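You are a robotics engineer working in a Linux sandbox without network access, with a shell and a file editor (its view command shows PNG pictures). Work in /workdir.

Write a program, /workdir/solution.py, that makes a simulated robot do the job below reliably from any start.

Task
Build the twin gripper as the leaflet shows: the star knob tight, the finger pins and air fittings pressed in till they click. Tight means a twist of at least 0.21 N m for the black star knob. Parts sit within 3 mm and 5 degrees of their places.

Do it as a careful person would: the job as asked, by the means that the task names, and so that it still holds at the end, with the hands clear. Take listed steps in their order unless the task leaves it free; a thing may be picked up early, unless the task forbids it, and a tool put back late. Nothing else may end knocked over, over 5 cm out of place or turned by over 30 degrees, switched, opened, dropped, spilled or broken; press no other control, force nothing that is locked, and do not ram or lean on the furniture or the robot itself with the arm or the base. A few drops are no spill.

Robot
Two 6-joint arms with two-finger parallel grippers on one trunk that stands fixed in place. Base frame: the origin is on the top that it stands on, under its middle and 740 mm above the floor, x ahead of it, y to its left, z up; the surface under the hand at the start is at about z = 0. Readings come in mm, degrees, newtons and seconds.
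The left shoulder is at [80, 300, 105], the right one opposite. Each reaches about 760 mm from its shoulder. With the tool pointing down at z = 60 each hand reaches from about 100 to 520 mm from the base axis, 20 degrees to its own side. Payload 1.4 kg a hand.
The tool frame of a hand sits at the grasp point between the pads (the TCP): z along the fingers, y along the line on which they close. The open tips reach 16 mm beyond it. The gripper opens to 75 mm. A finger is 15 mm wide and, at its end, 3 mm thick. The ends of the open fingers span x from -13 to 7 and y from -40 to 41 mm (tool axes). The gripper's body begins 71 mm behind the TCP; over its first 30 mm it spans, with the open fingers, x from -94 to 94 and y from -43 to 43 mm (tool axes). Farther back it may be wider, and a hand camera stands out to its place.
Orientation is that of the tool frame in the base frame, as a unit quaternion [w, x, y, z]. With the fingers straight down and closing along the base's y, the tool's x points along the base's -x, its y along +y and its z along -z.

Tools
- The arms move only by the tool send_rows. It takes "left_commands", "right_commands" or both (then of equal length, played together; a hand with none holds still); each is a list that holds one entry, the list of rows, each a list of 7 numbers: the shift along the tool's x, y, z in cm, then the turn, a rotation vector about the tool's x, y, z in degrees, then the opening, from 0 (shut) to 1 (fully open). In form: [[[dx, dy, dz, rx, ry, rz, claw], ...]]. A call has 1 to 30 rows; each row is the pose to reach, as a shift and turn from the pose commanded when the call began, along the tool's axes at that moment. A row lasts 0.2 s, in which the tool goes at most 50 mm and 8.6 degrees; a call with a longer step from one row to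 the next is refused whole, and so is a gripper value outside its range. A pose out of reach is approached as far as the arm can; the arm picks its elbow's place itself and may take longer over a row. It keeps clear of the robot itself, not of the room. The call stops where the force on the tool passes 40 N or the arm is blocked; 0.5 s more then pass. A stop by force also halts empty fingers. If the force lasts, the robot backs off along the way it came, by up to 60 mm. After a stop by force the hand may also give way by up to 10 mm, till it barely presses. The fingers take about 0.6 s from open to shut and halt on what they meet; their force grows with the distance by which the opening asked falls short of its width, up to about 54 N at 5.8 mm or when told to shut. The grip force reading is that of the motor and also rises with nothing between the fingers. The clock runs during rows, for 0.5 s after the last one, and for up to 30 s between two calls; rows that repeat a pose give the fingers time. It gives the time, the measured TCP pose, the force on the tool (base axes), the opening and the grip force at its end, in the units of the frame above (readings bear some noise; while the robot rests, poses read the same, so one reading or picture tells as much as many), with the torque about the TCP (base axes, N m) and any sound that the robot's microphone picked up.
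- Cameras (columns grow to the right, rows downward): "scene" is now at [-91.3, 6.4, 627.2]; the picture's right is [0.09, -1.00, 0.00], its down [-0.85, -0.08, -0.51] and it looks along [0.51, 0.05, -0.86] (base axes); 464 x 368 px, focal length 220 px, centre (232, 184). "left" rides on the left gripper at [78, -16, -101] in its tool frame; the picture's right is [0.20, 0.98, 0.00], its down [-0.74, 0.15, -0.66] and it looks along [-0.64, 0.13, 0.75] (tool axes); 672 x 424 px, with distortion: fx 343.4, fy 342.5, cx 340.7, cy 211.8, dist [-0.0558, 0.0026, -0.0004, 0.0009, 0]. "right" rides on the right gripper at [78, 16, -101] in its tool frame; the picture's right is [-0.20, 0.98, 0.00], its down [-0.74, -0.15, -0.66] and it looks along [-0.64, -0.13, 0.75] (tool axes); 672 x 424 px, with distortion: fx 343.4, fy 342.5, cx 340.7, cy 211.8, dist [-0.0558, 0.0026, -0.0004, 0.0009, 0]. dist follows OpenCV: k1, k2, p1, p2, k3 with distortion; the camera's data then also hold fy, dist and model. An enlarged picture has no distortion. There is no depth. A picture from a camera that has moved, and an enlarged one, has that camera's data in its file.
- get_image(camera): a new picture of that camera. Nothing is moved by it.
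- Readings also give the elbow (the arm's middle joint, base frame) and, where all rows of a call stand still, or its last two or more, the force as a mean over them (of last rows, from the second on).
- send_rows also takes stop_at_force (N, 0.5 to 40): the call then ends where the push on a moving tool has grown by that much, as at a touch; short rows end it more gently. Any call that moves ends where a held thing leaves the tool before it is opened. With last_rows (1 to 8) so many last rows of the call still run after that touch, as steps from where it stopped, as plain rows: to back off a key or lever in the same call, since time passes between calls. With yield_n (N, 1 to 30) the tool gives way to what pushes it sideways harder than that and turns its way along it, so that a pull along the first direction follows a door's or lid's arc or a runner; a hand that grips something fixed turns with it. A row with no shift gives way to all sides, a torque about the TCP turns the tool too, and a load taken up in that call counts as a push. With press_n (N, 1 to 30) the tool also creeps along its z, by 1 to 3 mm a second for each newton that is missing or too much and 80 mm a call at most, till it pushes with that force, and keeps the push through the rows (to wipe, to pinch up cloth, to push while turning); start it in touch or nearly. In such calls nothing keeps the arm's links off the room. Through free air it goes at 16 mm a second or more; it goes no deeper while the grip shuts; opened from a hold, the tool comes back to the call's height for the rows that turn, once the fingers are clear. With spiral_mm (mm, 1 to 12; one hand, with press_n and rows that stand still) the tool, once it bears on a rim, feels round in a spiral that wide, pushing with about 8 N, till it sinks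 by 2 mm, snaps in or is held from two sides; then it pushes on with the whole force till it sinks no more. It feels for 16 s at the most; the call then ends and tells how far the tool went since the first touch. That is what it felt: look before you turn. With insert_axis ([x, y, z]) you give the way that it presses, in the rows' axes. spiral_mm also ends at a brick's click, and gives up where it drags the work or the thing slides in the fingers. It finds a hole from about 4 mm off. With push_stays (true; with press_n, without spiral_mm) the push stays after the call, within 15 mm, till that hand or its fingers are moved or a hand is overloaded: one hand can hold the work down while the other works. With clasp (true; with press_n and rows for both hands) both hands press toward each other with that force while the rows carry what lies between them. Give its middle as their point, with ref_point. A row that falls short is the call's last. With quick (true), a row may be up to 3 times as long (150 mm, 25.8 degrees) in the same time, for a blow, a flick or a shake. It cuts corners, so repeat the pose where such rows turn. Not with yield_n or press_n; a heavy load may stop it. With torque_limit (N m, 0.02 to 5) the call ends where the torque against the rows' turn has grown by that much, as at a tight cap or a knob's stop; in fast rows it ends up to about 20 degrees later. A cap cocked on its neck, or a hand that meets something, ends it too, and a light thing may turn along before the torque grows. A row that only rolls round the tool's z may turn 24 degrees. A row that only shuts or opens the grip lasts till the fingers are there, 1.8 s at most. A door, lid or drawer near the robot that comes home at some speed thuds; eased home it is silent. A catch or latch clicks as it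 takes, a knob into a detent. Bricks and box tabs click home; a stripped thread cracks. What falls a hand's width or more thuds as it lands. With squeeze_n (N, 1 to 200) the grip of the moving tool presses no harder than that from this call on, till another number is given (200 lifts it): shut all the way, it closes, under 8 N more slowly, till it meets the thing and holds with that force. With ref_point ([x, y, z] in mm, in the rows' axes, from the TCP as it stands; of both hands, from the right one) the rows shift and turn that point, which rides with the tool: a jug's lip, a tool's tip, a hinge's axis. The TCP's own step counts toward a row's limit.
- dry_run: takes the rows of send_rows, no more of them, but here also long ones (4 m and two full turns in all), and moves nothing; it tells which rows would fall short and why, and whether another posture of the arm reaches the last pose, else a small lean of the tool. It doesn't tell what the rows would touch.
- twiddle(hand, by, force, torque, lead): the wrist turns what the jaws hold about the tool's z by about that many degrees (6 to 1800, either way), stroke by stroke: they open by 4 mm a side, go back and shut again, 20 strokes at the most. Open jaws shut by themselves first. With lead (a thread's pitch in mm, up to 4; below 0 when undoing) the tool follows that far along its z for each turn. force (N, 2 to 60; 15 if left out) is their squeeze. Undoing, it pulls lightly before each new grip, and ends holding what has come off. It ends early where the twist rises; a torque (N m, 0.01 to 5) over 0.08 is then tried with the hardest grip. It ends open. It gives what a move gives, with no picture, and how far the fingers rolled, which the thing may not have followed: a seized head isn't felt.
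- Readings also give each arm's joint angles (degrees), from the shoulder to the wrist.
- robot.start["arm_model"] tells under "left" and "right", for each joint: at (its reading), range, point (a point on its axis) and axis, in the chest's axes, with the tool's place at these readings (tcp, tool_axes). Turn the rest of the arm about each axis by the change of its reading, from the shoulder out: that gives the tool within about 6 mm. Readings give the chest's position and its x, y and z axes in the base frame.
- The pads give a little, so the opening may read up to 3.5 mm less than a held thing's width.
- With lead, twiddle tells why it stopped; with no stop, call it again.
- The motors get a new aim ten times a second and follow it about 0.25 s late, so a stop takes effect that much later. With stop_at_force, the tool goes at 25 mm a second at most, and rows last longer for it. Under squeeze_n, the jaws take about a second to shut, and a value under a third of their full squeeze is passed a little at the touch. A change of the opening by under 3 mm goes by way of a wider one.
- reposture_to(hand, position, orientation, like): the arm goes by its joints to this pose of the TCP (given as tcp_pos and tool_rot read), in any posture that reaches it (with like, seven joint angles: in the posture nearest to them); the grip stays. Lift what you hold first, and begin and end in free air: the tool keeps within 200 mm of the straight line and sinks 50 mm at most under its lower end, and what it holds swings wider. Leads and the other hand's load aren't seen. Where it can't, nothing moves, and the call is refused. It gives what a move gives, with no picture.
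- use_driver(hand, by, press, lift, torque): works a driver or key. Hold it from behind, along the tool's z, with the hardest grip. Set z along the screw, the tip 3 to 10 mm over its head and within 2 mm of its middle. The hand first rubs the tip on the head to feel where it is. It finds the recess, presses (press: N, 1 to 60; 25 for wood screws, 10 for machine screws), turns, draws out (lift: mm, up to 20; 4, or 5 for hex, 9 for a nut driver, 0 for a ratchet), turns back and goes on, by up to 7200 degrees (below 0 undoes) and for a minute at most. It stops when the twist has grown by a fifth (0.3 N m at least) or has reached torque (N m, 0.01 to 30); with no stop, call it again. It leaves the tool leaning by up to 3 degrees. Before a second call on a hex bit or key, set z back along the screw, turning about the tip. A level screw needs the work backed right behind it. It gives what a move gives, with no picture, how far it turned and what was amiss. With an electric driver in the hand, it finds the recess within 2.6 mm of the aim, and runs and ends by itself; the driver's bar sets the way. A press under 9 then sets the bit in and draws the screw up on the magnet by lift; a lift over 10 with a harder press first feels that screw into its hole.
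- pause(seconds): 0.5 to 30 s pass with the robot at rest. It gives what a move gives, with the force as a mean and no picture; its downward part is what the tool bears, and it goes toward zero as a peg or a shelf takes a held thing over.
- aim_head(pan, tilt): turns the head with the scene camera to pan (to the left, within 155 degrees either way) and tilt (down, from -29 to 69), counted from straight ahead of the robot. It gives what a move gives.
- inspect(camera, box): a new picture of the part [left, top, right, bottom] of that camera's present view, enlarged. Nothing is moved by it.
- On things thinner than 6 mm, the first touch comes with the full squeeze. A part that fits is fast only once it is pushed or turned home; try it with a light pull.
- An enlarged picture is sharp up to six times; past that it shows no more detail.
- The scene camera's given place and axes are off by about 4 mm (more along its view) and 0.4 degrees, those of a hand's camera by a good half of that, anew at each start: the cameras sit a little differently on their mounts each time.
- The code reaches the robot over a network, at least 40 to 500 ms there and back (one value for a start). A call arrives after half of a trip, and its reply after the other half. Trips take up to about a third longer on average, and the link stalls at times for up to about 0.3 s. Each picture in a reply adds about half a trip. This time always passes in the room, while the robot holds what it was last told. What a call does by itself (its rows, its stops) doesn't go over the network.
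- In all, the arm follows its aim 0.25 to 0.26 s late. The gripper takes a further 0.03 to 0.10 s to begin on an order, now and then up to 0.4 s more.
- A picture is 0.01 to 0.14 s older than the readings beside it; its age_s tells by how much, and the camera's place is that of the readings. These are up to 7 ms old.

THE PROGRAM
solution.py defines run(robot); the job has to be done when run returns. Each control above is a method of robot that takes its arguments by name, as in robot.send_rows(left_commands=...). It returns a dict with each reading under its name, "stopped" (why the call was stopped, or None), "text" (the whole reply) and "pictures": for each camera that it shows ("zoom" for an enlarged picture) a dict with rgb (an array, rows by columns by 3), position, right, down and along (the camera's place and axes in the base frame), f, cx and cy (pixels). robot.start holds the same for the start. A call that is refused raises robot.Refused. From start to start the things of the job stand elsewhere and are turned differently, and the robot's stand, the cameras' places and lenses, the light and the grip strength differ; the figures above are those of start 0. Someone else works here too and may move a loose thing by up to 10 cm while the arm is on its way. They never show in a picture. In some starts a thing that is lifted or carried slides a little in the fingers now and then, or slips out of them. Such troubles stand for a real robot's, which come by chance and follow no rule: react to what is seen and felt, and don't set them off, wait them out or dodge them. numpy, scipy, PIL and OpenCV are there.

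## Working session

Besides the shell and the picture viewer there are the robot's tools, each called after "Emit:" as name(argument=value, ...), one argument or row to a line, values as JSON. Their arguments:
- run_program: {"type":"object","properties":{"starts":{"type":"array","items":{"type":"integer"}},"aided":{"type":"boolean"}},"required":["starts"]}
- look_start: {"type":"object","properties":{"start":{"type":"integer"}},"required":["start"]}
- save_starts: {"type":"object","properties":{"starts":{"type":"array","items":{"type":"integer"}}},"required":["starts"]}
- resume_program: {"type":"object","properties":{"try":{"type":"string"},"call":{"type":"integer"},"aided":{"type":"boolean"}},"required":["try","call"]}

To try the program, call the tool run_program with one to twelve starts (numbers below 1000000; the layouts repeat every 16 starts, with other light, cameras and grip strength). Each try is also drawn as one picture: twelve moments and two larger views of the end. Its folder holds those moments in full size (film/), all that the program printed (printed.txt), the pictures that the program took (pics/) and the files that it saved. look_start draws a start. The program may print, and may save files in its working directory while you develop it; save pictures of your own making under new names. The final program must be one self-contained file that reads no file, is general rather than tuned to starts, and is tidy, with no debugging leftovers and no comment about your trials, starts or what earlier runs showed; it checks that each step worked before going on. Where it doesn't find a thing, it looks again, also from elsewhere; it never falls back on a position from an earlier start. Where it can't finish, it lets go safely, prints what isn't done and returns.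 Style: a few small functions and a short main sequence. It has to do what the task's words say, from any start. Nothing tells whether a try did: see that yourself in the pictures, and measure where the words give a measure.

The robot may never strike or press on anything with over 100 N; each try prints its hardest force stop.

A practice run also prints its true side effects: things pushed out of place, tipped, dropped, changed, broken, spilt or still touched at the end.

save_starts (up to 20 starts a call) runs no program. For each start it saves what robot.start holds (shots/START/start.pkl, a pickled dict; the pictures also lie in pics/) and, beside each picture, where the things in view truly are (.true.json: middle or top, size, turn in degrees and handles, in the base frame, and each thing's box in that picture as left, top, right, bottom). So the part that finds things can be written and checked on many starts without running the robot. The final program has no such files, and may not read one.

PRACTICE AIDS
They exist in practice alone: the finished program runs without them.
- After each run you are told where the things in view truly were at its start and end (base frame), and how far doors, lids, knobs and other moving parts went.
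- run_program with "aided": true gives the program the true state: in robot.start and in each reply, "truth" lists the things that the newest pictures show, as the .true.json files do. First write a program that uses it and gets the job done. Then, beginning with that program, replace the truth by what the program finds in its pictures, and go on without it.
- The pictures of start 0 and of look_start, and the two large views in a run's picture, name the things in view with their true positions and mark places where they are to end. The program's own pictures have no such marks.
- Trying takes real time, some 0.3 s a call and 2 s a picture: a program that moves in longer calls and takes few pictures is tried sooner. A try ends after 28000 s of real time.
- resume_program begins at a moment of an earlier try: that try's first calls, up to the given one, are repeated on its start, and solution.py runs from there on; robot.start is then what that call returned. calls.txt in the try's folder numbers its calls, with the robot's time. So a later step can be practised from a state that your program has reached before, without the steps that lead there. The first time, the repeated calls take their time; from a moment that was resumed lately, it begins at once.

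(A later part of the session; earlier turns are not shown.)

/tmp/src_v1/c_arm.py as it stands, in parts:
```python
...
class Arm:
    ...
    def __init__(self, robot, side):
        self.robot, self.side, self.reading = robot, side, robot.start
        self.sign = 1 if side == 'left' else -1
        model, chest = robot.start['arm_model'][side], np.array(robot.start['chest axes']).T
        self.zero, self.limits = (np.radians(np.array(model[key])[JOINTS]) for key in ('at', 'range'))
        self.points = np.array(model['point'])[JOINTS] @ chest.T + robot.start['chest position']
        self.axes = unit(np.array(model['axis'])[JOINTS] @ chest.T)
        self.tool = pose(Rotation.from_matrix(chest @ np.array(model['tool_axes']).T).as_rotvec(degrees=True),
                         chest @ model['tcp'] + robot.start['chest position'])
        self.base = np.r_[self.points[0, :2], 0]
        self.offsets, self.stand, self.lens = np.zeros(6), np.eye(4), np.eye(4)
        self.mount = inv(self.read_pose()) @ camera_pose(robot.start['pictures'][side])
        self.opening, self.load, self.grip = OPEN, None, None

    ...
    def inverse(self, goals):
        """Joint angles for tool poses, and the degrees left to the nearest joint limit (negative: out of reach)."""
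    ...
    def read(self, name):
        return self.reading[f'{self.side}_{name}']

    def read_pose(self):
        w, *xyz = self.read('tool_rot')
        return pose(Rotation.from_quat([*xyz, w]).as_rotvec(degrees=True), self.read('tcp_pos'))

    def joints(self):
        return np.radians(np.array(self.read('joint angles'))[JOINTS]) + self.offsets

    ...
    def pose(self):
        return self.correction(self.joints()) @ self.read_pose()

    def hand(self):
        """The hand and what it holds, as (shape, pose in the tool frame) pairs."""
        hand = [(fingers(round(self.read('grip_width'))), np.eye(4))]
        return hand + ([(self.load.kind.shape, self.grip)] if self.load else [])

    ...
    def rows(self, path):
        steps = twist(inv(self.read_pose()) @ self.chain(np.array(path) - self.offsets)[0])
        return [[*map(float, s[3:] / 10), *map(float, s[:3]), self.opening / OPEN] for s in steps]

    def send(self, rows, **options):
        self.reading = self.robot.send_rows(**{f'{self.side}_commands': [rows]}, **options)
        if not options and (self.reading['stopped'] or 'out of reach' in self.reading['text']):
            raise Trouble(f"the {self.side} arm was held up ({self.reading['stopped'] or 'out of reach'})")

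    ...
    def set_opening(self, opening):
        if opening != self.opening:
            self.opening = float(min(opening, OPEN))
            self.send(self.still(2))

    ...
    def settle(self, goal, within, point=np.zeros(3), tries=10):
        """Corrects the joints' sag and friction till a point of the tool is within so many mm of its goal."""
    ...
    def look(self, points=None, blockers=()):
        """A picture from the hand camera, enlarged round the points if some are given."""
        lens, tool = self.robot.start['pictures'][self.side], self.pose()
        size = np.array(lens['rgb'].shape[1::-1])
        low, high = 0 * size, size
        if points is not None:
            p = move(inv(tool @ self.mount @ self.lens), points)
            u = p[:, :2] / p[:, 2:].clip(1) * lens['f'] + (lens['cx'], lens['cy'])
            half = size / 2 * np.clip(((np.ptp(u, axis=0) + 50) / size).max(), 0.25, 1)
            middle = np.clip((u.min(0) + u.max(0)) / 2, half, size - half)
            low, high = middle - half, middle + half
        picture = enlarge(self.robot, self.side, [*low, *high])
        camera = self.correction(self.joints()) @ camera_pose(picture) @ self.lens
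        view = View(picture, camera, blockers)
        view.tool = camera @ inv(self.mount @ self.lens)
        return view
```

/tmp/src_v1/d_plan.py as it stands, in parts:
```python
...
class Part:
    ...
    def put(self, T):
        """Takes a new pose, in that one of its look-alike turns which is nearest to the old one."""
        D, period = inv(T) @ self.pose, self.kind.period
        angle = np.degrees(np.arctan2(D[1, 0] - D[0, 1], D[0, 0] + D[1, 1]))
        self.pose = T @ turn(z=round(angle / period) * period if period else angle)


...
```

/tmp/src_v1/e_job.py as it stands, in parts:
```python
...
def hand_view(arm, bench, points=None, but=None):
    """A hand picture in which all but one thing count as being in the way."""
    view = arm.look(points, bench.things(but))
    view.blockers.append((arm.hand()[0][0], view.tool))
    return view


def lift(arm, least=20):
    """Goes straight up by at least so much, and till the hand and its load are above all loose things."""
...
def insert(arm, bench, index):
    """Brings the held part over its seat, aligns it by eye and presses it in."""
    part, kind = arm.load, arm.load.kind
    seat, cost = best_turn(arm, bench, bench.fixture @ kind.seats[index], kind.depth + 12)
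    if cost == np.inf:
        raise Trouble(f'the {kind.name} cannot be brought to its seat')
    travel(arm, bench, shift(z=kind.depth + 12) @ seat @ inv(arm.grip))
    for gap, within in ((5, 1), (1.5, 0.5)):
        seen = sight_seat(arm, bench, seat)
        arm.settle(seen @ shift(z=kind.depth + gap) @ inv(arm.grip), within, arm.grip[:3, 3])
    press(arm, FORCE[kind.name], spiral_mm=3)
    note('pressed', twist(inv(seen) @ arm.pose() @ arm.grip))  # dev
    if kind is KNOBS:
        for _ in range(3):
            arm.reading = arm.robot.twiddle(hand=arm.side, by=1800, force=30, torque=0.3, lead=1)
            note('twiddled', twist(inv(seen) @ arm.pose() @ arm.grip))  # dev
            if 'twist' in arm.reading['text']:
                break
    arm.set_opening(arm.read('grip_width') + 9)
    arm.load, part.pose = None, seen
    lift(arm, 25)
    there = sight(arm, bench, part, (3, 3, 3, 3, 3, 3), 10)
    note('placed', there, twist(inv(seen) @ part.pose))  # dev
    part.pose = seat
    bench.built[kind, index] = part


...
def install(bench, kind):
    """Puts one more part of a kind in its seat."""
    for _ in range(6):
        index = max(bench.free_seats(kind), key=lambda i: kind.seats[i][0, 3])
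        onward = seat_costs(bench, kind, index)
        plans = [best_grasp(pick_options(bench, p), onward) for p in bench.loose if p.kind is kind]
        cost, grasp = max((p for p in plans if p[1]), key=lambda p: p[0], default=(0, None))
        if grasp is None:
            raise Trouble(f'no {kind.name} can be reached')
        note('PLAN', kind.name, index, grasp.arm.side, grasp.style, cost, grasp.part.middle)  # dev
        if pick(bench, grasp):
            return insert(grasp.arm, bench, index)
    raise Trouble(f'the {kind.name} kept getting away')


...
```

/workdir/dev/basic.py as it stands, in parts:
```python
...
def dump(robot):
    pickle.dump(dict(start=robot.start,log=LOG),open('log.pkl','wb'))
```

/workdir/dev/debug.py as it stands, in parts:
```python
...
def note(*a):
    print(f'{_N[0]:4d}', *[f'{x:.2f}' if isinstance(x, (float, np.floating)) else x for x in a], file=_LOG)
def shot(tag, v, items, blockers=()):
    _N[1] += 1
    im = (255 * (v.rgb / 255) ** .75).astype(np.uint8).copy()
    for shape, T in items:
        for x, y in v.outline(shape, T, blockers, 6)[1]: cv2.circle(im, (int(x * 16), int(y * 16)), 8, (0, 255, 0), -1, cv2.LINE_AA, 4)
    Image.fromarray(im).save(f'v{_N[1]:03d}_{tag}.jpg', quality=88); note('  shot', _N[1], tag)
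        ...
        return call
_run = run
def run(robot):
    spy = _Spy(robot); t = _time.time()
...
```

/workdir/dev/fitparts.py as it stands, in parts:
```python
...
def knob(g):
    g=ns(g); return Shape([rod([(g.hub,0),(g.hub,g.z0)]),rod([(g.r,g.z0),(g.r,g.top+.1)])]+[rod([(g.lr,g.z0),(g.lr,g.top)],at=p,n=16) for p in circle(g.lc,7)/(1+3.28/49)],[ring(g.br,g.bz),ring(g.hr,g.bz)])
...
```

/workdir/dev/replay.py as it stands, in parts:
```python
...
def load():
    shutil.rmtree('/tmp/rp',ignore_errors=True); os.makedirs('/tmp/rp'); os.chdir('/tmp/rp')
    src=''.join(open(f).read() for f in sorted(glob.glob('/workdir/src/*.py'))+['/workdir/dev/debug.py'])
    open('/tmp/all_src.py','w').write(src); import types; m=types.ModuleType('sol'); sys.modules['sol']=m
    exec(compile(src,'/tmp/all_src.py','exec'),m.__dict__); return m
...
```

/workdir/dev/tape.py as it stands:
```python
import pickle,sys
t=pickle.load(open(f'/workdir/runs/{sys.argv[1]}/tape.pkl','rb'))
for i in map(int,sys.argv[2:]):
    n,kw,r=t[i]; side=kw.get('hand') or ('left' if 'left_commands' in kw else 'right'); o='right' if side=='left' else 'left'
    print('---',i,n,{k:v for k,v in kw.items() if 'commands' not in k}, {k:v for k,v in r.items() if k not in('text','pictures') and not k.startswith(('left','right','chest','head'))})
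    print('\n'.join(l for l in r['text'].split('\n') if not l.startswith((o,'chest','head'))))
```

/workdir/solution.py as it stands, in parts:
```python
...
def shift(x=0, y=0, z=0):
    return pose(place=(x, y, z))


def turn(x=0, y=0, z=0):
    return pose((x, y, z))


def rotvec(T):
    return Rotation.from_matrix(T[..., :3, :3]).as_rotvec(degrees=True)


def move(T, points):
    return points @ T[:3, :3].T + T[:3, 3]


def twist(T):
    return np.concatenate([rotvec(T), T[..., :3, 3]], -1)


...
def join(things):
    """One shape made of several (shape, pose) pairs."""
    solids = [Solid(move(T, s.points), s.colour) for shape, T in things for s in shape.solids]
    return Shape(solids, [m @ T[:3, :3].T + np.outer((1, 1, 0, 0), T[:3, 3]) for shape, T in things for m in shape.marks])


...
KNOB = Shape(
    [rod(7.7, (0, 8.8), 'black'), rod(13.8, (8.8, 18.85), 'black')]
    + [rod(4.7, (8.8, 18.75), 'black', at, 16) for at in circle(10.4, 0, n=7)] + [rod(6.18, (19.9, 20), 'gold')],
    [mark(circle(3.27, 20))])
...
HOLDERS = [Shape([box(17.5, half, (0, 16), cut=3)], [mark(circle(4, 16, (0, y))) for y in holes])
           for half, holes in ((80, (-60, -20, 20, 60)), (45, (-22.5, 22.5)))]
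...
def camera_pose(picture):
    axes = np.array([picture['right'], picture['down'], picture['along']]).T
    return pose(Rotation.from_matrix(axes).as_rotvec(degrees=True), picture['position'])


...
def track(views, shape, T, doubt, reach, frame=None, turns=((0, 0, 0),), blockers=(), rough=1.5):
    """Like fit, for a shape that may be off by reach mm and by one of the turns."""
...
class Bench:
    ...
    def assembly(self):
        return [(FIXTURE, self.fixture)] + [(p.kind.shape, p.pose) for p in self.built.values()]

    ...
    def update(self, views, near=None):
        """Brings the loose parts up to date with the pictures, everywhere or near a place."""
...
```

View /tmp/a.png

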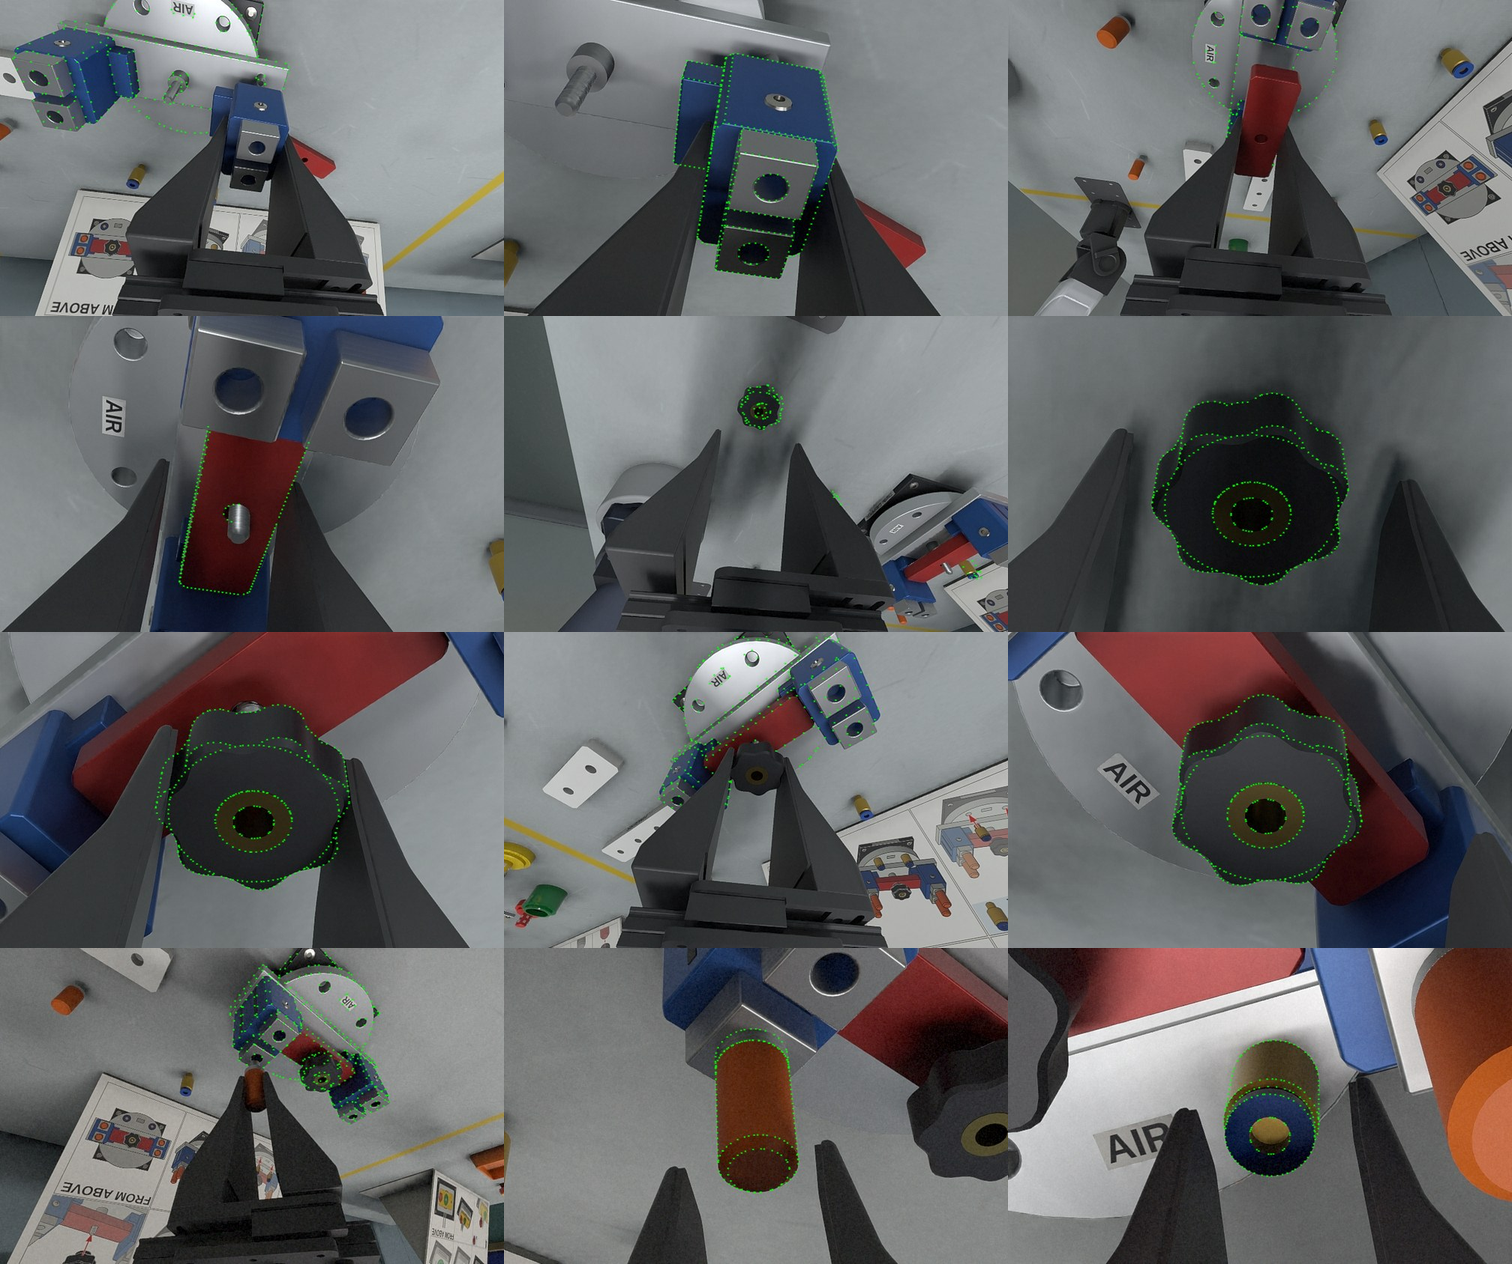

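```bash
cd /workdir
python3 - <<'E'
s=open('src/c_arm.py').read()
s=s.replace("""        self.mount = inv(self.read_pose()) @ camera_pose(robot.start['pictures'][side])
""","""        self.picture = robot.start['pictures'][side]
        self.mount = inv(self.read_pose()) @ camera_pose(self.picture)
""")
s=s.replace("lens, tool = self.robot.start['pictures'][self.side], self.pose()","lens, tool = self.picture, self.pose()")
open('src/c_arm.py','w').write(s)
s=open('src/e_job.py').read()
s=s.replace("""    note('pressed', twist(inv(seen) @ arm.pose() @ arm.grip))  # dev
""","""    note('pressed', twist(inv(seen) @ arm.pose() @ arm.grip))  # dev
    keep(bench, seen=seen, seat=seat, side=arm.side, index=index)  # dev
""")
s=s.replace("""    for _ in range(6):
        index = max""","""    for _ in range(6):
        keep(bench)  # dev
        index = max""")
open('src/e_job.py','w').write(s)
s=open('dev/debug.py').read()
s=s.replace("_run = run\n",'''def _ids():
    d = {k: v for k, v in globals().items() if isinstance(v, (Kind, Shape))}
    d.update({f'HOLDERS{i}': h for i, h in enumerate(HOLDERS)}); d.update(Bench=Bench, Arm=Arm, Part=Part, View=View)
    return d
def keep(bench, **extra):
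    names = {id(v): k for k, v in _ids().items()}
    class P(pickle.Pickler):
        def persistent_id(s, o):
            if isinstance(o, _Spy): return 'robot'
            if isinstance(o, View): return 'none'
            if isinstance(o, np.ndarray) and o.ndim == 3 and o.size > 1e5: return 'img%d,%d' % o.shape[:2]
            return names.get(id(o))
    with open(f'state_{_N[0]:04d}.pkl', 'wb') as f: P(f).dump((bench, extra))
def restore(blob, robot):
    import io
    class U(pickle.Unpickler):
        def persistent_load(s, k):
            return robot if k == 'robot' else None if k == 'none' else np.zeros((*eval(k[3:]), 3), np.uint8) if k[:3] == 'img' else _ids()[k]
    return U(io.BytesIO(blob)).load()
_run = run
''')
open('dev/debug.py','w').write(s)
E
cat > dev/resume.py <<'E'
"""resume.py STATEFILE script.py : script defines go(bench, **extra)"""
import sys,base64,glob
src=''.join(open(f).read() for f in sorted(glob.glob('/workdir/src/*.py'))+['/workdir/dev/debug.py',sys.argv[2]])
src+=f'''
def _run(spy):
    import base64
    bench, extra = restore(base64.b64decode({base64.b64encode(open(sys.argv[1],'rb').read())!r}), spy)
    go(bench, **extra)
'''
open('/workdir/solution.py','w').write(src)
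E
time python3 dev/replay.py 014_start5 174; mkdir -p states; ls /tmp/rp/*.pkl; cp /tmp/rp/state_0174.pkl states/014_174.pkl; cp /tmp/rp/state_0140.pkl states/014_140.pkl
cat > dev/x_knob.py <<'E'
def go(bench, seen, seat, side, index):
    arm = bench.arms[side == 'right']; knob = arm.load
    knob.pose = arm.pose() @ arm.grip
    def roll(angle, step, **opt):
        now = arm.pose(); axis = shift(*knob.pose[:3, 3])
        n = int(abs(angle) / step) + 1
        q, m = arm.inverse([axis @ turn(z=-a) @ shift(z=-a / 360) @ inv(axis) @ now for a in np.linspace(0, angle, n + 1)[1:]])
        for part in np.array_split(q, -(-n // 30)):
            arm.send(arm.rows(part), **opt)
            if arm.reading['stopped']: break
        note('roll', angle, 'margin', m.min(), 'went', twist(inv(axis) @ arm.pose() @ inv(now) @ axis), 'M', arm.read('torque'), 'F', arm.read('wrist_force'), 'w', arm.read('grip_width'), 'j6', np.degrees(arm.joints()[5]))
    def room_left(sign):
        now = arm.pose(); axis = shift(*knob.pose[:3, 3]); A = np.arange(0, 300, 5)
        q, m = arm.inverse([axis @ turn(z=-a * sign) @ inv(axis) @ now for a in A])
        return A[np.argmax(m < 4) - 1]
    roll(room_left(1), 7, press_n=4, torque_limit=.3)
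    for k in range(14):
        arm.set_opening(38)
        arm.load = None
        roll(-room_left(-1), 8)
        knob.pose = shift(*knob.pose[:3, 3]) @ turn(z=0)
        view = hand_view(arm, bench, move(knob.pose, KNOB.corners), knob)
        T, found = track([view], KNOB, knob.pose, (2, 2, 10, 3, 3, 3), 5, None, [(0, 0, a) for a in range(-24, 25, 8)])
        shot('knob', view, [(KNOB, T)])
        asm = join(bench.assembly())
        B, f2 = track([arm.look(), view], asm, np.eye(4), (1, 1, 1, 3, 3, 3), 6, shift(*seat[:3, 3]), blockers=[(KNOB, T), (arm.hand()[0][0], view.tool)])
        note('knob', k, found, f2, twist(inv(B @ shift(*seat[:3, 3])) @ T))
        knob.pose = T
        yaw = rotvec(arm.pose() @ turn(y=180))[2]
        arm.settle(shift(*T[:3, 3]) @ shift(z=10) @ turn(z=yaw) @ turn(y=180) @ shift(z=-11.5), 1, (0, 0, 11.5), 4)
        arm.set_opening(0)
        low = (inv(B @ seat) @ T)[2, 3] < 1.2
        roll(room_left(1), 3 if low else 7, torque_limit=.3)
        if arm.reading['stopped']:
            for j in range(6):
                arm.reading = arm.robot.pause(seconds=.5)
                note('rest', arm.read('torque'), arm.read('wrist_force'))
                roll(3, 1.1, torque_limit=2)
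            break
    arm.set_opening(38)
    lift(arm, 25)
E
python3 dev/resume.py states/014_174.pkl dev/x_knob.py
```

```text
tape ends/diverges at 175 twiddle twiddle
/tmp/rp/state_0044.pkl
/tmp/rp/state_0076.pkl
/tmp/rp/state_0079.pkl
/tmp/rp/state_0106.pkl
/tmp/rp/state_0109.pkl
/tmp/rp/state_0137.pkl
/tmp/rp/state_0140.pkl
/tmp/rp/state_0174.pkl
real	0m55.548s
user	0m55.662s
sys	0m0.422s
```

Emit:
resume_program(
  try="014_start5",
  call=174,
)

```text
start 5: the program ran to its end; ended at 601 s after 97 calls; force stops 0; side effects: none; picture: runs/015_start5/film.png
truly, at the start (base frame, mm): blue gripper unit middle [246.0, 184.0, 25.0], turned 168.0 degrees; blue gripper unit middle [226.0, 355.0, 25.0], turned -122.0 degrees; red clamp bar middle [364.0, 195.0, 6.0], turned 67.0 degrees; orange finger pin middle [448.0, -158.0, 19.0], turned -40.0 degrees; orange finger pin middle [379.0, -108.0, 19.0], turned 80.0 degrees; black star knob middle [61.0, 142.0, 10.0], turned -153.0 degrees; brass air fitting middle [433.0, 99.0, 15.0], turned -39.0 degrees; green lens middle [320.0, -425.0, 19.0], turned -90.0 degrees; yellow lamp unit middle [235.0, -340.0, 19.0], turned -90.0 degrees; leaflet middle [568.0, 140.0, 133.0], turned -90.0 degrees; red lamp unit middle [325.0, -510.0, 19.0], turned -90.0 degrees; black terminal base middle [230.0, -510.0, 15.0], turned -90.0 degrees; leaflet middle [549.0, -630.0, 133.0], turned -90.0 degrees; scrap tray middle [235.0, 630.0, 14.0], turned -90.0 degrees
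truly, at the end (base frame, mm): blue gripper unit middle [280.0, 120.0, 67.0], turned -91.0 degrees; blue gripper unit middle [280.0, 21.0, 67.0], turned 89.0 degrees; red clamp bar middle [279.0, 70.0, 59.0], turned 89.0 degrees; orange finger pin middle [167.0, 66.0, 19.0], turned -92.0 degrees; black star knob middle [280.0, 70.0, 75.0], turned -171.0 degrees; brass air fitting middle [433.0, 99.0, 15.0], turned -39.0 degrees; brass air fitting middle [418.0, 13.0, 15.0], turned 67.0 degrees; white top cap middle [225.0, -425.0, 9.0], turned -90.0 degrees; green lens middle [320.0, -425.0, 19.0], turned -90.0 degrees; black terminal base middle [230.0, -510.0, 15.0], turned -90.0 degrees; yellow lamp unit middle [235.0, -340.0, 19.0], turned -90.0 degrees; red lamp unit middle [325.0, -510.0, 19.0], turned -90.0 degrees; leaflet middle [568.0, 140.0, 133.0], turned -90.0 degrees; leaflet middle [549.0, -630.0, 133.0], turned -90.0 degrees
```

```bash
cd /workdir; ls runs | tail -3; grep -v -e shot -e settle runs/015_start5/notes.txt | cut -c1-300
```

```text
013_start5
014_start5
015_start5
   1   > send_rows {'press_n': 4, 'torque_limit': 0.3} [] F [0.7, -1.1, 4.5] w 28.50 t 375.20
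   1 roll 115 margin 4.99 went [   0.35    0.06 -113.71    1.51    0.67   -0.38] M [-0.01, 0.0, 0.08] F [0.7, -1.1, 4.5] w 28.50 j6 -109.90
   3 roll -235 margin 5.42 went [  -0.85    1.   -125.56   -0.72   -1.12   -4.93] M [0.04, -0.03, -0.03] F [1.7, -1.3, -0.4] w 37.50 j6 110.20
   5 knob 0 0.66 0.76 [ 0.8   0.16  7.53  0.59 -0.51  6.62]
  11   > send_rows {'torque_limit': 0.3} [] F [-3.8, 1.2, -0.7] w 28.80 t 396.10
  12   > send_rows {'torque_limit': 0.3} [] F [-0.4, 0.6, 1.1] w 28.80 t 400.40
  12 roll 235 margin 5.84 went [ -0.33  -0.01 125.31   1.49  -0.3   -0.51] M [-0.33, 0.0, 0.02] F [-0.4, 0.6, 1.1] w 28.80 j6 -110.20
  14 roll -235 margin 6.70 went [   0.17   -0.35 -125.4     1.39   -0.11   -1.75] M [0.02, 0.0, 0.0] F [2.0, -1.7, 0.6] w 37.80 j6 109.00
  16 knob 1 0.69 0.75 [ 0.28  0.49 29.36  0.39 -0.94  6.64]
  18   > send_rows {'torque_limit': 0.3} [] F [-1.8, -0.3, 0.4] w 29.10 t 416.70
  19   > send_rows {'torque_limit': 0.3} [] F [1.1, -1.5, 1.7] w 29.20 t 421.00
  19 roll 235 margin 4.75 went [ -0.13  -0.18 124.53  -0.3    0.96  -0.36] M [0.2, 0.17, 0.04] F [1.1, -1.5, 1.7] w 29.20 j6 -111.90
  21 roll -235 margin 8.24 went [   0.15   -0.51 -125.26    2.14   -2.12    1.48] M [-0.02, -0.04, 0.0] F [1.3, 0.2, -0.2] w 38.20 j6 107.70
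  23 knob 2 0.68 0.75 [ 0.58  0.51 -0.8   0.44 -0.54  5.54]
  28   > send_rows {'torque_limit': 0.3} [] F [-2.7, 1.6, 0.2] w 29.20 t 440.40
  29   > send_rows {'torque_limit': 0.3} [] F [-3.3, 2.8, 0.2] w 29.20 t 444.40
  29 roll 230 margin 9.18 went [  0.71  -0.34 129.97  -0.51   1.25  -0.63] M [-0.5, -0.39, 0.07] F [-3.3, 2.8, 0.2] w 29.20 j6 -107.20
  31 roll -230 margin 8.45 went [  -0.35    0.36 -130.87    0.51    1.05   -0.84] M [-0.02, 0.02, -0.03] F [-0.9, 0.6, -0.9] w 38.20 j6 106.60
  33 knob 3 0.71 0.76 [ 0.3   0.44 26.31  0.35 -1.01  5.64]
  36   > send_rows {'torque_limit': 0.3} [] F [-2.2, -1.6, -0.2] w 28.60 t 461.60
  37   > send_rows {'torque_limit': 0.3} [] F [-0.3, 1.1, 0.1] w 28.60 t 465.70
  37 roll 230 margin 8.38 went [ -0.13  -0.51 130.21  -0.53   1.07  -0.18] M [-0.44, -0.22, 0.03] F [-0.3, 1.1, 0.1] w 28.60 j6 -107.30
  39 roll -235 margin 4.25 went [   0.05   -0.28 -125.56    2.39   -0.82    1.18] M [-0.02, -0.04, -0.03] F [0.3, 0.4, -0.5] w 37.60 j6 111.20
  41 knob 4 0.69 0.70 [ 0.82  0.75  2.72  0.53 -0.38  3.96]
  46   > send_rows {'torque_limit': 0.3} [] F [-4.2, 1.4, -0.6] w 28.60 t 485.00
  47   > send_rows {'torque_limit': 0.3} [] F [-1.7, -1.2, 1.4] w 28.60 t 489.20
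  47 roll 235 margin 7.55 went [  0.43   0.14 124.66   0.18   0.88  -0.35] M [0.01, -0.14, 0.08] F [-1.7, -1.2, 1.4] w 28.60 j6 -109.30
  49 roll -235 margin 4.89 went [   0.2    -0.14 -125.24    2.72    0.58   -0.06] M [-0.02, 0.01, -0.06] F [-1.4, 1.4, -1.0] w 37.60 j6 110.70
  51 knob 5 0.69 0.73 [  0.31   0.89 -26.83   0.53  -0.54   3.63]
  54   > send_rows {'torque_limit': 0.3} [] F [0.3, -1.7, -0.3] w 28.90 t 506.50
  55   > send_rows {'torque_limit': 0.3} [] F [0.6, -1.0, 2.0] w 29.10 t 510.80
  55 roll 235 margin 6.86 went [  0.51  -0.28 125.38  -1.06   0.31  -0.42] M [-0.03, 0.07, 0.06] F [0.6, -1.0, 2.0] w 29.10 j6 -108.80
  57 roll -235 margin 5.22 went [   0.33   -0.26 -125.57    2.79    0.14   -0.26] M [-0.04, 0.0, 0.0] F [-0.7, 1.0, -0.1] w 38.10 j6 110.30
  59 knob 6 0.70 0.75 [ 0.43  0.51 -5.32  0.37 -0.87  3.56]
  62   > send_rows {'torque_limit': 0.3} [] F [-0.5, 1.7, 0.6] w 29.20 t 528.30
  63   > send_rows {'torque_limit': 0.3} [] F [-1.8, 1.3, 0.9] w 29.20 t 532.50
  63 roll 235 margin 6.42 went [  0.46  -0.23 125.19  -0.47   0.84  -0.32] M [-0.57, -0.3, 0.02] F [-1.8, 1.3, 0.9] w 29.20 j6 -109.60
  65 roll -235 margin 6.06 went [  -0.27   -0.13 -125.45    2.59    0.17   -1.15] M [0.04, -0.02, -0.02] F [1.2, -1.3, 0.6] w 38.20 j6 109.30
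  67 knob 7 0.70 0.75 [ 0.89  0.31 17.32  0.58 -0.49  2.1 ]
  71   > send_rows {'torque_limit': 0.3} [] F [0.5, -2.8, 0.5] w 29.10 t 550.80
  72   > send_rows {'torque_limit': 0.3} [] F [-1.9, 1.8, 0.5] w 29.10 t 555.00
  72 roll 235 margin 5.46 went [ -0.06  -0.63 125.8   -0.6    0.74  -0.29] M [-0.79, -0.4, 0.05] F [-1.9, 1.8, 0.5] w 29.10 j6 -109.60
  74 roll -235 margin 7.12 went [  -0.21    0.19 -125.32    2.31   -0.54   -0.56] M [-0.03, 0.0, 0.01] F [2.1, -0.5, 0.7] w 38.10 j6 108.50
  76 knob 8 0.70 0.71 [  0.23   0.38 -11.61   0.42  -0.91   2.21]
  82   > send_rows {'torque_limit': 0.3} [] F [-1.2, -0.2, -0.5] w 28.60 t 575.70
  83   > send_rows {'torque_limit': 0.3} ['stopped in row 15 (left hand): the torque grew by the amount asked; the commanded pose is now the measured one'] F [0.7, 0.9, -0.4] w 28.60 t 581.00
  83 roll 235 margin 4.86 went [  0.21   0.48 148.95  -0.64   0.22  -0.62] M [0.13, 0.12, -0.07] F [0.7, 0.9, -0.4] w 28.60 j6 -86.90
  84   > pause {'seconds': 0.5} [] F [0.4, 0.3, -0.8] w 75.00 t 582.40
  84 rest [0.08, 0.05, -0.01] [0.7, 1.1, -0.5]
  85   > send_rows {'torque_limit': 2} [] F [-0.4, 0.6, 0.0] w 28.60 t 583.80
  85 roll 3 margin 18.92 went [ 0.11  0.04 -0.61 -0.01 -0.06  0.02] M [0.03, 0.03, 0.14] F [-0.4, 0.6, 0.0] w 28.60 j6 -87.50
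  86   > pause {'seconds': 0.5} [] F [-0.7, 0.6, -0.3] w 75.00 t 585.10
  86 rest [-0.01, 0.06, 0.16] [0.4, -0.5, 0.8]
  87   > send_rows {'torque_limit': 2} [] F [-0.9, 0.0, 0.0] w 28.60 t 586.50
  87 roll 3 margin 18.80 went [-0.09  0.08 -2.57  0.11  0.01 -0.07] M [-0.16, -0.14, 0.13] F [-0.9, 0.0, 0.0] w 28.60 j6 -90.40
  88   > pause {'seconds': 0.5} [] F [0.0, 1.3, 0.5] w 75.00 t 587.90
  88 rest [-0.26, -0.4, 0.12] [-0.4, -0.2, 0.3]
  89   > send_rows {'torque_limit': 2} [] F [3.1, -3.5, 1.7] w 28.60 t 589.30
  89 roll 3 margin 18.90 went [-0.13 -0.17 -2.86 -0.29 -0.81  0.14] M [0.28, 0.28, 0.4] F [3.1, -3.5, 1.7] w 28.60 j6 -93.30
  90   > pause {'seconds': 0.5} [] F [0.9, 0.2, 0.1] w 75.00 t 590.70
  90 rest [-0.18, -0.04, 0.18] [0.3, 0.5, 1.3]
  91   > send_rows {'torque_limit': 2} [] F [-0.5, 0.3, 1.2] w 28.60 t 592.10
  91 roll 3 margin 19.09 went [-0.07 -0.03 -2.25  0.17 -0.01  0.01] M [-0.32, -0.02, 0.28] F [-0.5, 0.3, 1.2] w 28.60 j6 -95.90
  92   > pause {'seconds': 0.5} [] F [0.5, 0.3, 0.0] w 75.00 t 593.40
  92 rest [-0.23, -0.17, 0.21] [-0.3, 0.3, 0.3]
  93   > send_rows {'torque_limit': 2} [] F [2.3, -3.1, 0.6] w 28.60 t 594.90
  93 roll 3 margin 16.85 went [-0.14 -0.15 -2.83  0.09 -0.11  0.25] M [0.2, 0.24, 0.4] F [2.3, -3.1, 0.6] w 28.60 j6 -99.10
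  94   > pause {'seconds': 0.5} [] F [-0.3, 0.5, -1.0] w 75.00 t 596.20
  94 rest [0.3, 0.11, 0.25] [0.7, -1.4, -0.3]
  95   > send_rows {'torque_limit': 2} [] F [2.0, -2.4, 3.0] w 28.50 t 597.60
  95 roll 3 margin 13.55 went [ 0.08 -0.1  -2.    1.38  1.18  0.14] M [0.17, 0.17, 0.48] F [2.0, -2.4, 3.0] w 28.50 j6 -101.80
  97 END 600.50 179.68
```

```bash
cd /workdir; head -3 runs/015_start5/calls.txt; tail -18 runs/015_start5/calls.txt | head -5
cat > dev/x_knob2.py <<'E'
def go(bench, seen, seat, side, index):
    arm = bench.arms[side == 'right']; knob = arm.load; arm.reading = arm.robot.start; arm.opening = 0; arm.load = None
    knob.pose = shift(*(arm.pose() @ shift(z=11.5))[:3, 3]) @ shift(z=-10)
    note('start', arm.read('grip_width'), np.degrees(arm.joints()), knob.pose[:3, 3])
    axis = shift(*knob.pose[:3, 3])
    def roll(angle, step, **opt):
        now = arm.pose()
        n = int(abs(angle) / step) + 1
        q, m = arm.inverse([axis @ turn(z=-a) @ inv(axis) @ now for a in np.linspace(0, angle, n + 1)[1:]])
        for part in np.array_split(q, -(-n // 30)):
            arm.send(arm.rows(part), **opt)
            if arm.reading['stopped']: break
        note('roll', angle, 'went %.1f' % -rotvec(arm.pose() @ inv(now))[2], 'Mz', arm.read('torque')[2], 'F', arm.read('wrist_force'), 'w', arm.read('grip_width'), 'j6 %.1f' % np.degrees(arm.joints()[5]))
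    def see(wide=False):
        view = hand_view(arm, bench, move(knob.pose, KNOB.corners), knob)
        T, found = track([view], KNOB, knob.pose, (2, 2, 10, 3, 3, 3), 5, None, [(0, 0, a) for a in range(-24, 25, 8)])
        knob.put(T); note('    knob yaw %.1f in hand %.1f' % (rotvec(knob.pose)[2] % (360 / 7), rotvec(inv(view.tool @ turn(y=180)) @ knob.pose)[2] % (360 / 7)), found)
    def regrip():
        arm.set_opening(38); roll(-154, 8); see()
        yaw = rotvec(arm.pose() @ turn(y=180))[2]
        arm.settle(shift(*knob.pose[:3, 3]) @ shift(z=10) @ turn(z=yaw) @ turn(y=180) @ shift(z=-11.5), 1, (0, 0, 11.5), 4)
        arm.set_opening(0); see()
    roll(50, 5, torque_limit=3); see()
    regrip()
    for k in range(30):
        roll(8, 2, torque_limit=4); see()
        if np.degrees(arm.joints()[5]) < -100: regrip()
        if 'heard' in arm.reading or abs(arm.read('torque')[2]) > 2.5: break
    arm.set_opening(38)
    lift(arm, 25)
E
python3 dev/resume.py states/014_174.pkl dev/x_knob2.py
```

```text
1 2.1 s send_rows
2 5.8 s send_rows
3 9.2 s send_rows
254 570.0 s send_rows
255 571.4 s send_rows
256 575.7 s send_rows
257 581.0 s send_rows
258 582.4 s pause
```

Emit:
resume_program(
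  try="015_start5",
  call=256,
)

```text
start 5: the program ran to its end; ended at 697 s after 79 calls; force stops 0; side effects: none; picture: runs/016_start5/film.png
truly, at the start (base frame, mm): blue gripper unit middle [246.0, 184.0, 25.0], turned 168.0 degrees; blue gripper unit middle [226.0, 355.0, 25.0], turned -122.0 degrees; red clamp bar middle [364.0, 195.0, 6.0], turned 67.0 degrees; orange finger pin middle [448.0, -158.0, 19.0], turned -40.0 degrees; orange finger pin middle [379.0, -108.0, 19.0], turned 80.0 degrees; black star knob middle [61.0, 142.0, 10.0], turned -153.0 degrees; brass air fitting middle [433.0, 99.0, 15.0], turned -39.0 degrees; green lens middle [320.0, -425.0, 19.0], turned -90.0 degrees; yellow lamp unit middle [235.0, -340.0, 19.0], turned -90.0 degrees; leaflet middle [568.0, 140.0, 133.0], turned -90.0 degrees; red lamp unit middle [325.0, -510.0, 19.0], turned -90.0 degrees; black terminal base middle [230.0, -510.0, 15.0], turned -90.0 degrees; leaflet middle [549.0, -630.0, 133.0], turned -90.0 degrees; scrap tray middle [235.0, 630.0, 14.0], turned -90.0 degrees
truly, at the end (base frame, mm): blue gripper unit middle [280.0, 119.0, 67.0], turned -91.0 degrees; blue gripper unit middle [280.0, 21.0, 67.0], turned 90.0 degrees; red clamp bar middle [279.0, 70.0, 59.0], turned 84.0 degrees; black star knob middle [280.0, 70.0, 75.0], turned 114.0 degrees; brass air fitting middle [433.0, 99.0, 15.0], turned -39.0 degrees; white top cap middle [225.0, -425.0, 9.0], turned -90.0 degrees; green lens middle [320.0, -425.0, 19.0], turned -90.0 degrees; black terminal base middle [230.0, -510.0, 15.0], turned -90.0 degrees; yellow lamp unit middle [235.0, -340.0, 19.0], turned -90.0 degrees; red lamp unit middle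 [325.0, -510.0, 19.0], turned -90.0 degrees; leaflet middle [568.0, 140.0, 133.0], turned -90.0 degrees; leaflet middle [549.0, -630.0, 133.0], turned -90.0 degrees
```

```bash
cd /workdir; grep -v -e shot -e settle runs/016_start5/notes.txt | grep -v "\[\] F" | cut -c1-200
```

```text
   0 start 28.60 [45.47 21.25 88.02 71.23 89.49 -0.2 ] [279.42  68.87  67.3 ]
   1 roll 50 went 49.5 Mz 0.05 F [-1.4, -0.7, -0.1] w 28.60 j6 -44.0
   2     knob yaw 28.9 in hand 21.1 0.67
   4 roll -154 went -153.3 Mz -0.03 F [0.6, -0.7, -0.7] w 37.60 j6 95.2
   5     knob yaw 28.9 in hand 23.1 0.67
  10     knob yaw 29.3 in hand 23.4 0.63
  11 roll 8 went 7.8 Mz 0.17 F [-3.5, 0.4, 0.5] w 28.80 j6 87.3
  12     knob yaw 21.9 in hand 23.8 0.62
  13 roll 8 went 7.7 Mz 0.13 F [-1.6, -0.1, 0.4] w 28.80 j6 79.8
  14     knob yaw 14.7 in hand 24.1 0.62
  15 roll 8 went 7.6 Mz 0.12 F [-1.7, -0.2, -0.2] w 28.80 j6 72.3
  16     knob yaw 7.3 in hand 24.4 0.65
  17 roll 8 went 7.4 Mz 0.13 F [-0.4, -0.4, -0.1] w 28.60 j6 65.1
  18     knob yaw 0.1 in hand 24.7 0.66
  19 roll 8 went 7.5 Mz 0.19 F [-2.0, -0.7, 0.2] w 28.60 j6 58.2
  20     knob yaw 44.2 in hand 24.9 0.65
  21 roll 8 went 7.8 Mz 0.24 F [-1.6, -0.4, -0.1] w 28.60 j6 51.0
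  22     knob yaw 37.0 in hand 25.4 0.64
  23 roll 8 went 7.0 Mz 0.30 F [-0.8, -1.5, 0.2] w 28.60 j6 44.5
  24     knob yaw 31.0 in hand 26.4 0.63
  25 roll 8 went 7.9 Mz 0.29 F [-1.4, -0.8, 0.8] w 28.60 j6 37.4
  26     knob yaw 23.7 in hand 27.1 0.62
  27 roll 8 went 7.8 Mz 0.36 F [-2.2, 1.2, -0.1] w 28.50 j6 30.5
  28     knob yaw 16.7 in hand 27.9 0.62
  29 roll 8 went 7.1 Mz 0.47 F [1.6, 0.9, 1.1] w 28.60 j6 24.1
  30     knob yaw 10.3 in hand 28.6 0.65
  31 roll 8 went 7.7 Mz 0.72 F [2.5, -0.7, 0.2] w 28.60 j6 17.3
  32     knob yaw 3.3 in hand 29.3 0.66
  33 roll 8 went 7.4 Mz 0.63 F [-0.8, 0.0, -0.2] w 28.60 j6 10.9
  34     knob yaw 47.8 in hand 29.7 0.67
  35 roll 8 went 7.8 Mz 0.70 F [-0.8, 1.6, 0.7] w 28.60 j6 4.1
  36     knob yaw 40.4 in hand 30.1 0.68
  37 roll 8 went 7.3 Mz 0.73 F [0.0, -0.5, 0.0] w 28.60 j6 -2.4
  38     knob yaw 33.3 in hand 30.3 0.68
  39 roll 8 went 7.6 Mz 0.87 F [-0.1, -0.6, 0.9] w 28.60 j6 -9.0
  40     knob yaw 26.6 in hand 31.2 0.67
  41 roll 8 went 7.3 Mz 1.10 F [3.8, -1.2, 1.9] w 28.80 j6 -15.4
  42     knob yaw 20.1 in hand 32.3 0.64
  43 roll 8 went 7.8 Mz 0.93 F [-0.3, 0.0, 0.5] w 28.90 j6 -22.2
  44     knob yaw 15.3 in hand 35.1 0.63
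  45 roll 8 went 9.1 Mz 0.95 F [0.7, -1.6, 1.8] w 29.20 j6 -30.2
  46     knob yaw 13.9 in hand 42.6 0.67
  47 roll 8 went 9.6 Mz 0.57 F [0.1, -0.9, 1.0] w 28.90 j6 -38.9
  48     knob yaw 12.9 in hand 51.2 0.67
  49 roll 8 went 8.0 Mz 0.62 F [1.1, -2.8, 2.5] w 28.30 j6 -46.0
  50     knob yaw 12.3 in hand 7.1 0.67
  51 roll 8 went 4.8 Mz 1.00 F [-1.1, -0.2, 0.7] w 28.60 j6 -50.6
  52     knob yaw 9.8 in hand 9.5 0.64
  53 roll 8 went 8.4 Mz 1.04 F [0.2, -1.9, 1.7] w 28.90 j6 -58.7
  54     knob yaw 4.8 in hand 13.0 0.67
  55 roll 8 went 9.3 Mz 0.75 F [-0.9, -0.6, -0.4] w 29.20 j6 -67.4
  56     knob yaw 3.7 in hand 21.0 0.65
  57 roll 8 went 9.4 Mz 0.55 F [0.0, 0.0, -0.3] w 28.90 j6 -76.4
  58     knob yaw 2.7 in hand 29.5 0.65
  59 roll 8 went 8.3 Mz 0.75 F [-0.5, -3.7, 1.0] w 28.30 j6 -84.4
  60     knob yaw 2.2 in hand 37.3 0.65
  61 roll 8 went 5.2 Mz 1.03 F [-0.3, -1.5, 2.5] w 28.80 j6 -89.5
  62     knob yaw 1.1 in hand 41.5 0.62
  63 roll 8 went 9.5 Mz 0.76 F [0.7, 0.8, 0.5] w 29.20 j6 -99.2
  64     knob yaw 51.1 in hand 49.5 0.55
  65 roll 8 went 9.3 Mz 0.77 F [1.2, -3.6, 1.1] w 29.10 j6 -108.9
  66     knob yaw 50.2 in hand 6.4 0.51
  68 roll -154 went -152.8 Mz -0.01 F [1.1, -0.8, -1.2] w 37.90 j6 28.3
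  69     knob yaw 50.6 in hand 12.2 0.68
  73     knob yaw 50.2 in hand 11.5 0.64
  74 roll 8 went 3.9 Mz 0.49 F [-1.4, -0.3, -1.0] w 28.60 j6 25.6
  75     knob yaw 49.7 in hand 14.9 0.62
  76 roll 8 went 6.0 Mz 0.75 F [0.0, 1.5, 0.6] w 28.30 j6 20.2
  77     knob yaw 49.2 in hand 20.4 0.64
  79 END 697.10 158.19
```

```bash
cd /workdir
cat dev/t8.py; time python3 dev/t8.py 0 1 2 3 4 5 6 7 8 9 10 11 12 13 14 15 2>&1 | cut -c1-330
```

```text
exec(open('/workdir/dev/lib.py').read())
import sys
def note(*a): pass
FX=pickle.load(open('/workdir/dev/fix16.pkl','rb'))
def bench_of(s):
    st,P=survey_log(s); F=FX[s]
    class R: start=st
    b=Bench(R); b.fixture=shift(F[0,3],F[1,3])
    V=lambda p,bl=():View(p,shift(z=-F[2,3])@camera_pose(p),bl)
    q,LF=scan(V(P['all']),LEAFLET,[shift(x,y)@turn(z=a) for x in(370,430,490) for y in range(-200,300,50) for a in(-6,0,6)],12)
    b.furniture+=[(LEAFLET,LF),(HOLDERS[0],b.fixture@shift(40,-205)),(HOLDERS[1],b.fixture@shift(-55,-185))]
    b.update([V(P[f't{i}'],b.things()) for i in range(6)])
    return b
if __name__=='__main__':
  for s in map(int,sys.argv[1:]):
    b=bench_of(s); o=[]; t=time.time()
    for k in KINDS:
        while b.free_seats(k):
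            seats=b.free_seats(k); seat=max(seats,key=lambda i:k.seats[i][0,3]); SC=seat_costs(b,k,seat); best=[]
            for p in [p for p in b.loose if p.kind is k]:
                O=pick_options(b,p); g=min(O,key=lambda g:g.cost+SC.get((g.arm,g.style),np.inf),default=None)
                best.append((g.cost+SC.get((g.arm,g.style),np.inf) if g else np.inf,g,p,min([g.cost for g in O],default=np.inf)))
            if not best: o.append('MISSING'); b.built[k,seat]=Part(k,b.fixture@k.seats[seat]); continue
            c,g,p,pc=min(best,key=lambda x:x[0]); b.loose.remove(p); b.built[k,seat]=Part(k,b.fixture@k.seats[seat])
            o.append(f"{k.name.split()[-1][:3]} {g.arm.side[0]}{g.style[0]}:{c:.1f}" if c<np.inf else f"{k.name.split()[-1][:3]} RELAY({p.middle[0]:.0f},{p.middle[1]:.0f} {pc:.1f},{min(SC.values()):.1f})")
    print(s,' | '.join(o),round(time.time()-t))
0 uni l0:1.5 | uni l0:2.8 | bar r10:1.8 | kno l0:1.4 | pin r10:0.7 | pin l30:3.1 | pin l30:6.8 | pin r40:8.7 | fit r0:2.5 | fit l-10:3.4 18
1 uni l0:0.8 | uni l0:2.5 | MISSING | kno l0:5.4 | pin l10:0.6 | pin l0:0.6 | pin l20:3.7 | pin r40:7.5 | fit r-10:2.9 | fit r-10:4.5 21
2 uni l10:2.0 | uni l0:3.4 | bar l10:2.5 | kno l0:3.5 | pin l10:0.6 | pin l0:0.7 | pin r-10:2.2 | pin r-20:3.5 | fit r0:2.6 | fit r-10:3.2 18
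3 uni r10:1.9 | uni l0:0.7 | bar l10:0.9 | kno l0:0.7 | pin r10:0.6 | pin r-10:3.6 | pin r30:5.1 | pin r30:7.6 | fit l-10:2.4 | fit r-10:2.3 25
4 uni r20:1.6 | uni l0:1.1 | bar r0:2.5 | kno r0:0.6 | pin r10:0.5 | pin l10:0.7 | pin r20:2.5 | pin r-10:2.7 | fit r-10:2.5 | fit l-10:2.4 14
5 uni l0:2.1 | uni l0:1.7 | bar l10:1.5 | kno l0:2.1 | pin l10:0.6 | pin l10:0.6 | pin r0:2.5 | pin r-20:3.8 | fit l-10:3.2 | fit r-10:3.5 16
6 uni r10:0.8 | uni l10:0.7 | bar l0:0.7 | kno l0:0.6 | pin l10:0.7 | pin l10:0.7 | pin r-10:2.2 | pin r30:4.4 | fit r-10:2.6 | fit l-10:2.6 19
7 uni r-10:1.2 | uni l10:1.4 | bar r0:1.3 | kno r0:1.7 | pin r10:0.5 | pin r10:0.7 | pin r20:2.5 | pin r0:2.4 | fit l30:5.4 | fit r-10:5.0 17
8 uni l0:1.5 | uni l0:0.7 | bar RELAY(190,-96 inf,0.2) | kno l0:0.4 | pin r10:0.6 | pin r10:1.0 | pin r-10:1.9 | pin l30:5.3 | fit r0:2.5 | fit r30:6.6 21
9 uni l10:2.7 | uni l10:0.7 | bar l0:1.2 | kno l0:0.6 | pin r10:0.6 | pin l10:0.6 | pin r-10:2.7 | pin l-20:3.7 | fit r-10:3.3 | fit r30:6.8 23
10 uni l0:0.5 | uni l0:3.5 | bar l0:0.9 | kno l0:1.0 | pin l10:0.6 | pin l10:0.7 | pin r20:2.9 | pin l30:4.5 | fit l-10:2.7 | fit l-10:4.4 14
11 uni l-10:1.1 | uni l0:0.2 | bar l0:3.7 | kno l0:0.8 | pin l10:0.6 | pin l10:0.9 | pin l20:2.4 | pin l30:4.3 | fit r-10:3.8 | fit l30:11.1 11
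12 uni l0:0.5 | uni l0:2.1 | bar r20:1.7 | MISSING | pin l20:1.5 | pin l20:1.6 | pin r20:2.9 | pin l10:5.8 | fit r0:2.7 | fit l30:8.3 12
13 uni r10:1.0 | uni l0:0.7 | bar l20:1.7 | kno r0:1.2 | pin r10:0.5 | pin r10:0.8 | pin r20:2.5 | pin l30:4.3 | fit r0:2.7 | fit r-10:4.4 17
14 uni r10:1.2 | uni l10:1.3 | bar l20:1.8 | kno r0:0.3 | pin r10:0.5 | pin r10:0.8 | pin r-10:5.1 | pin l-20:4.7 | fit l-10:3.5 | fit r-10:3.1 13
15 uni r0:0.8 | uni l0:0.5 | bar l10:1.0 | kno l0:2.7 | pin r10:0.6 | pin r20:1.5 | pin r-10:2.2 | pin r20:3.0 | fit l-10:3.3 | fit r-10:3.2 13
real	6m14.473s
user	6m14.307s
sys	0m0.500s
```

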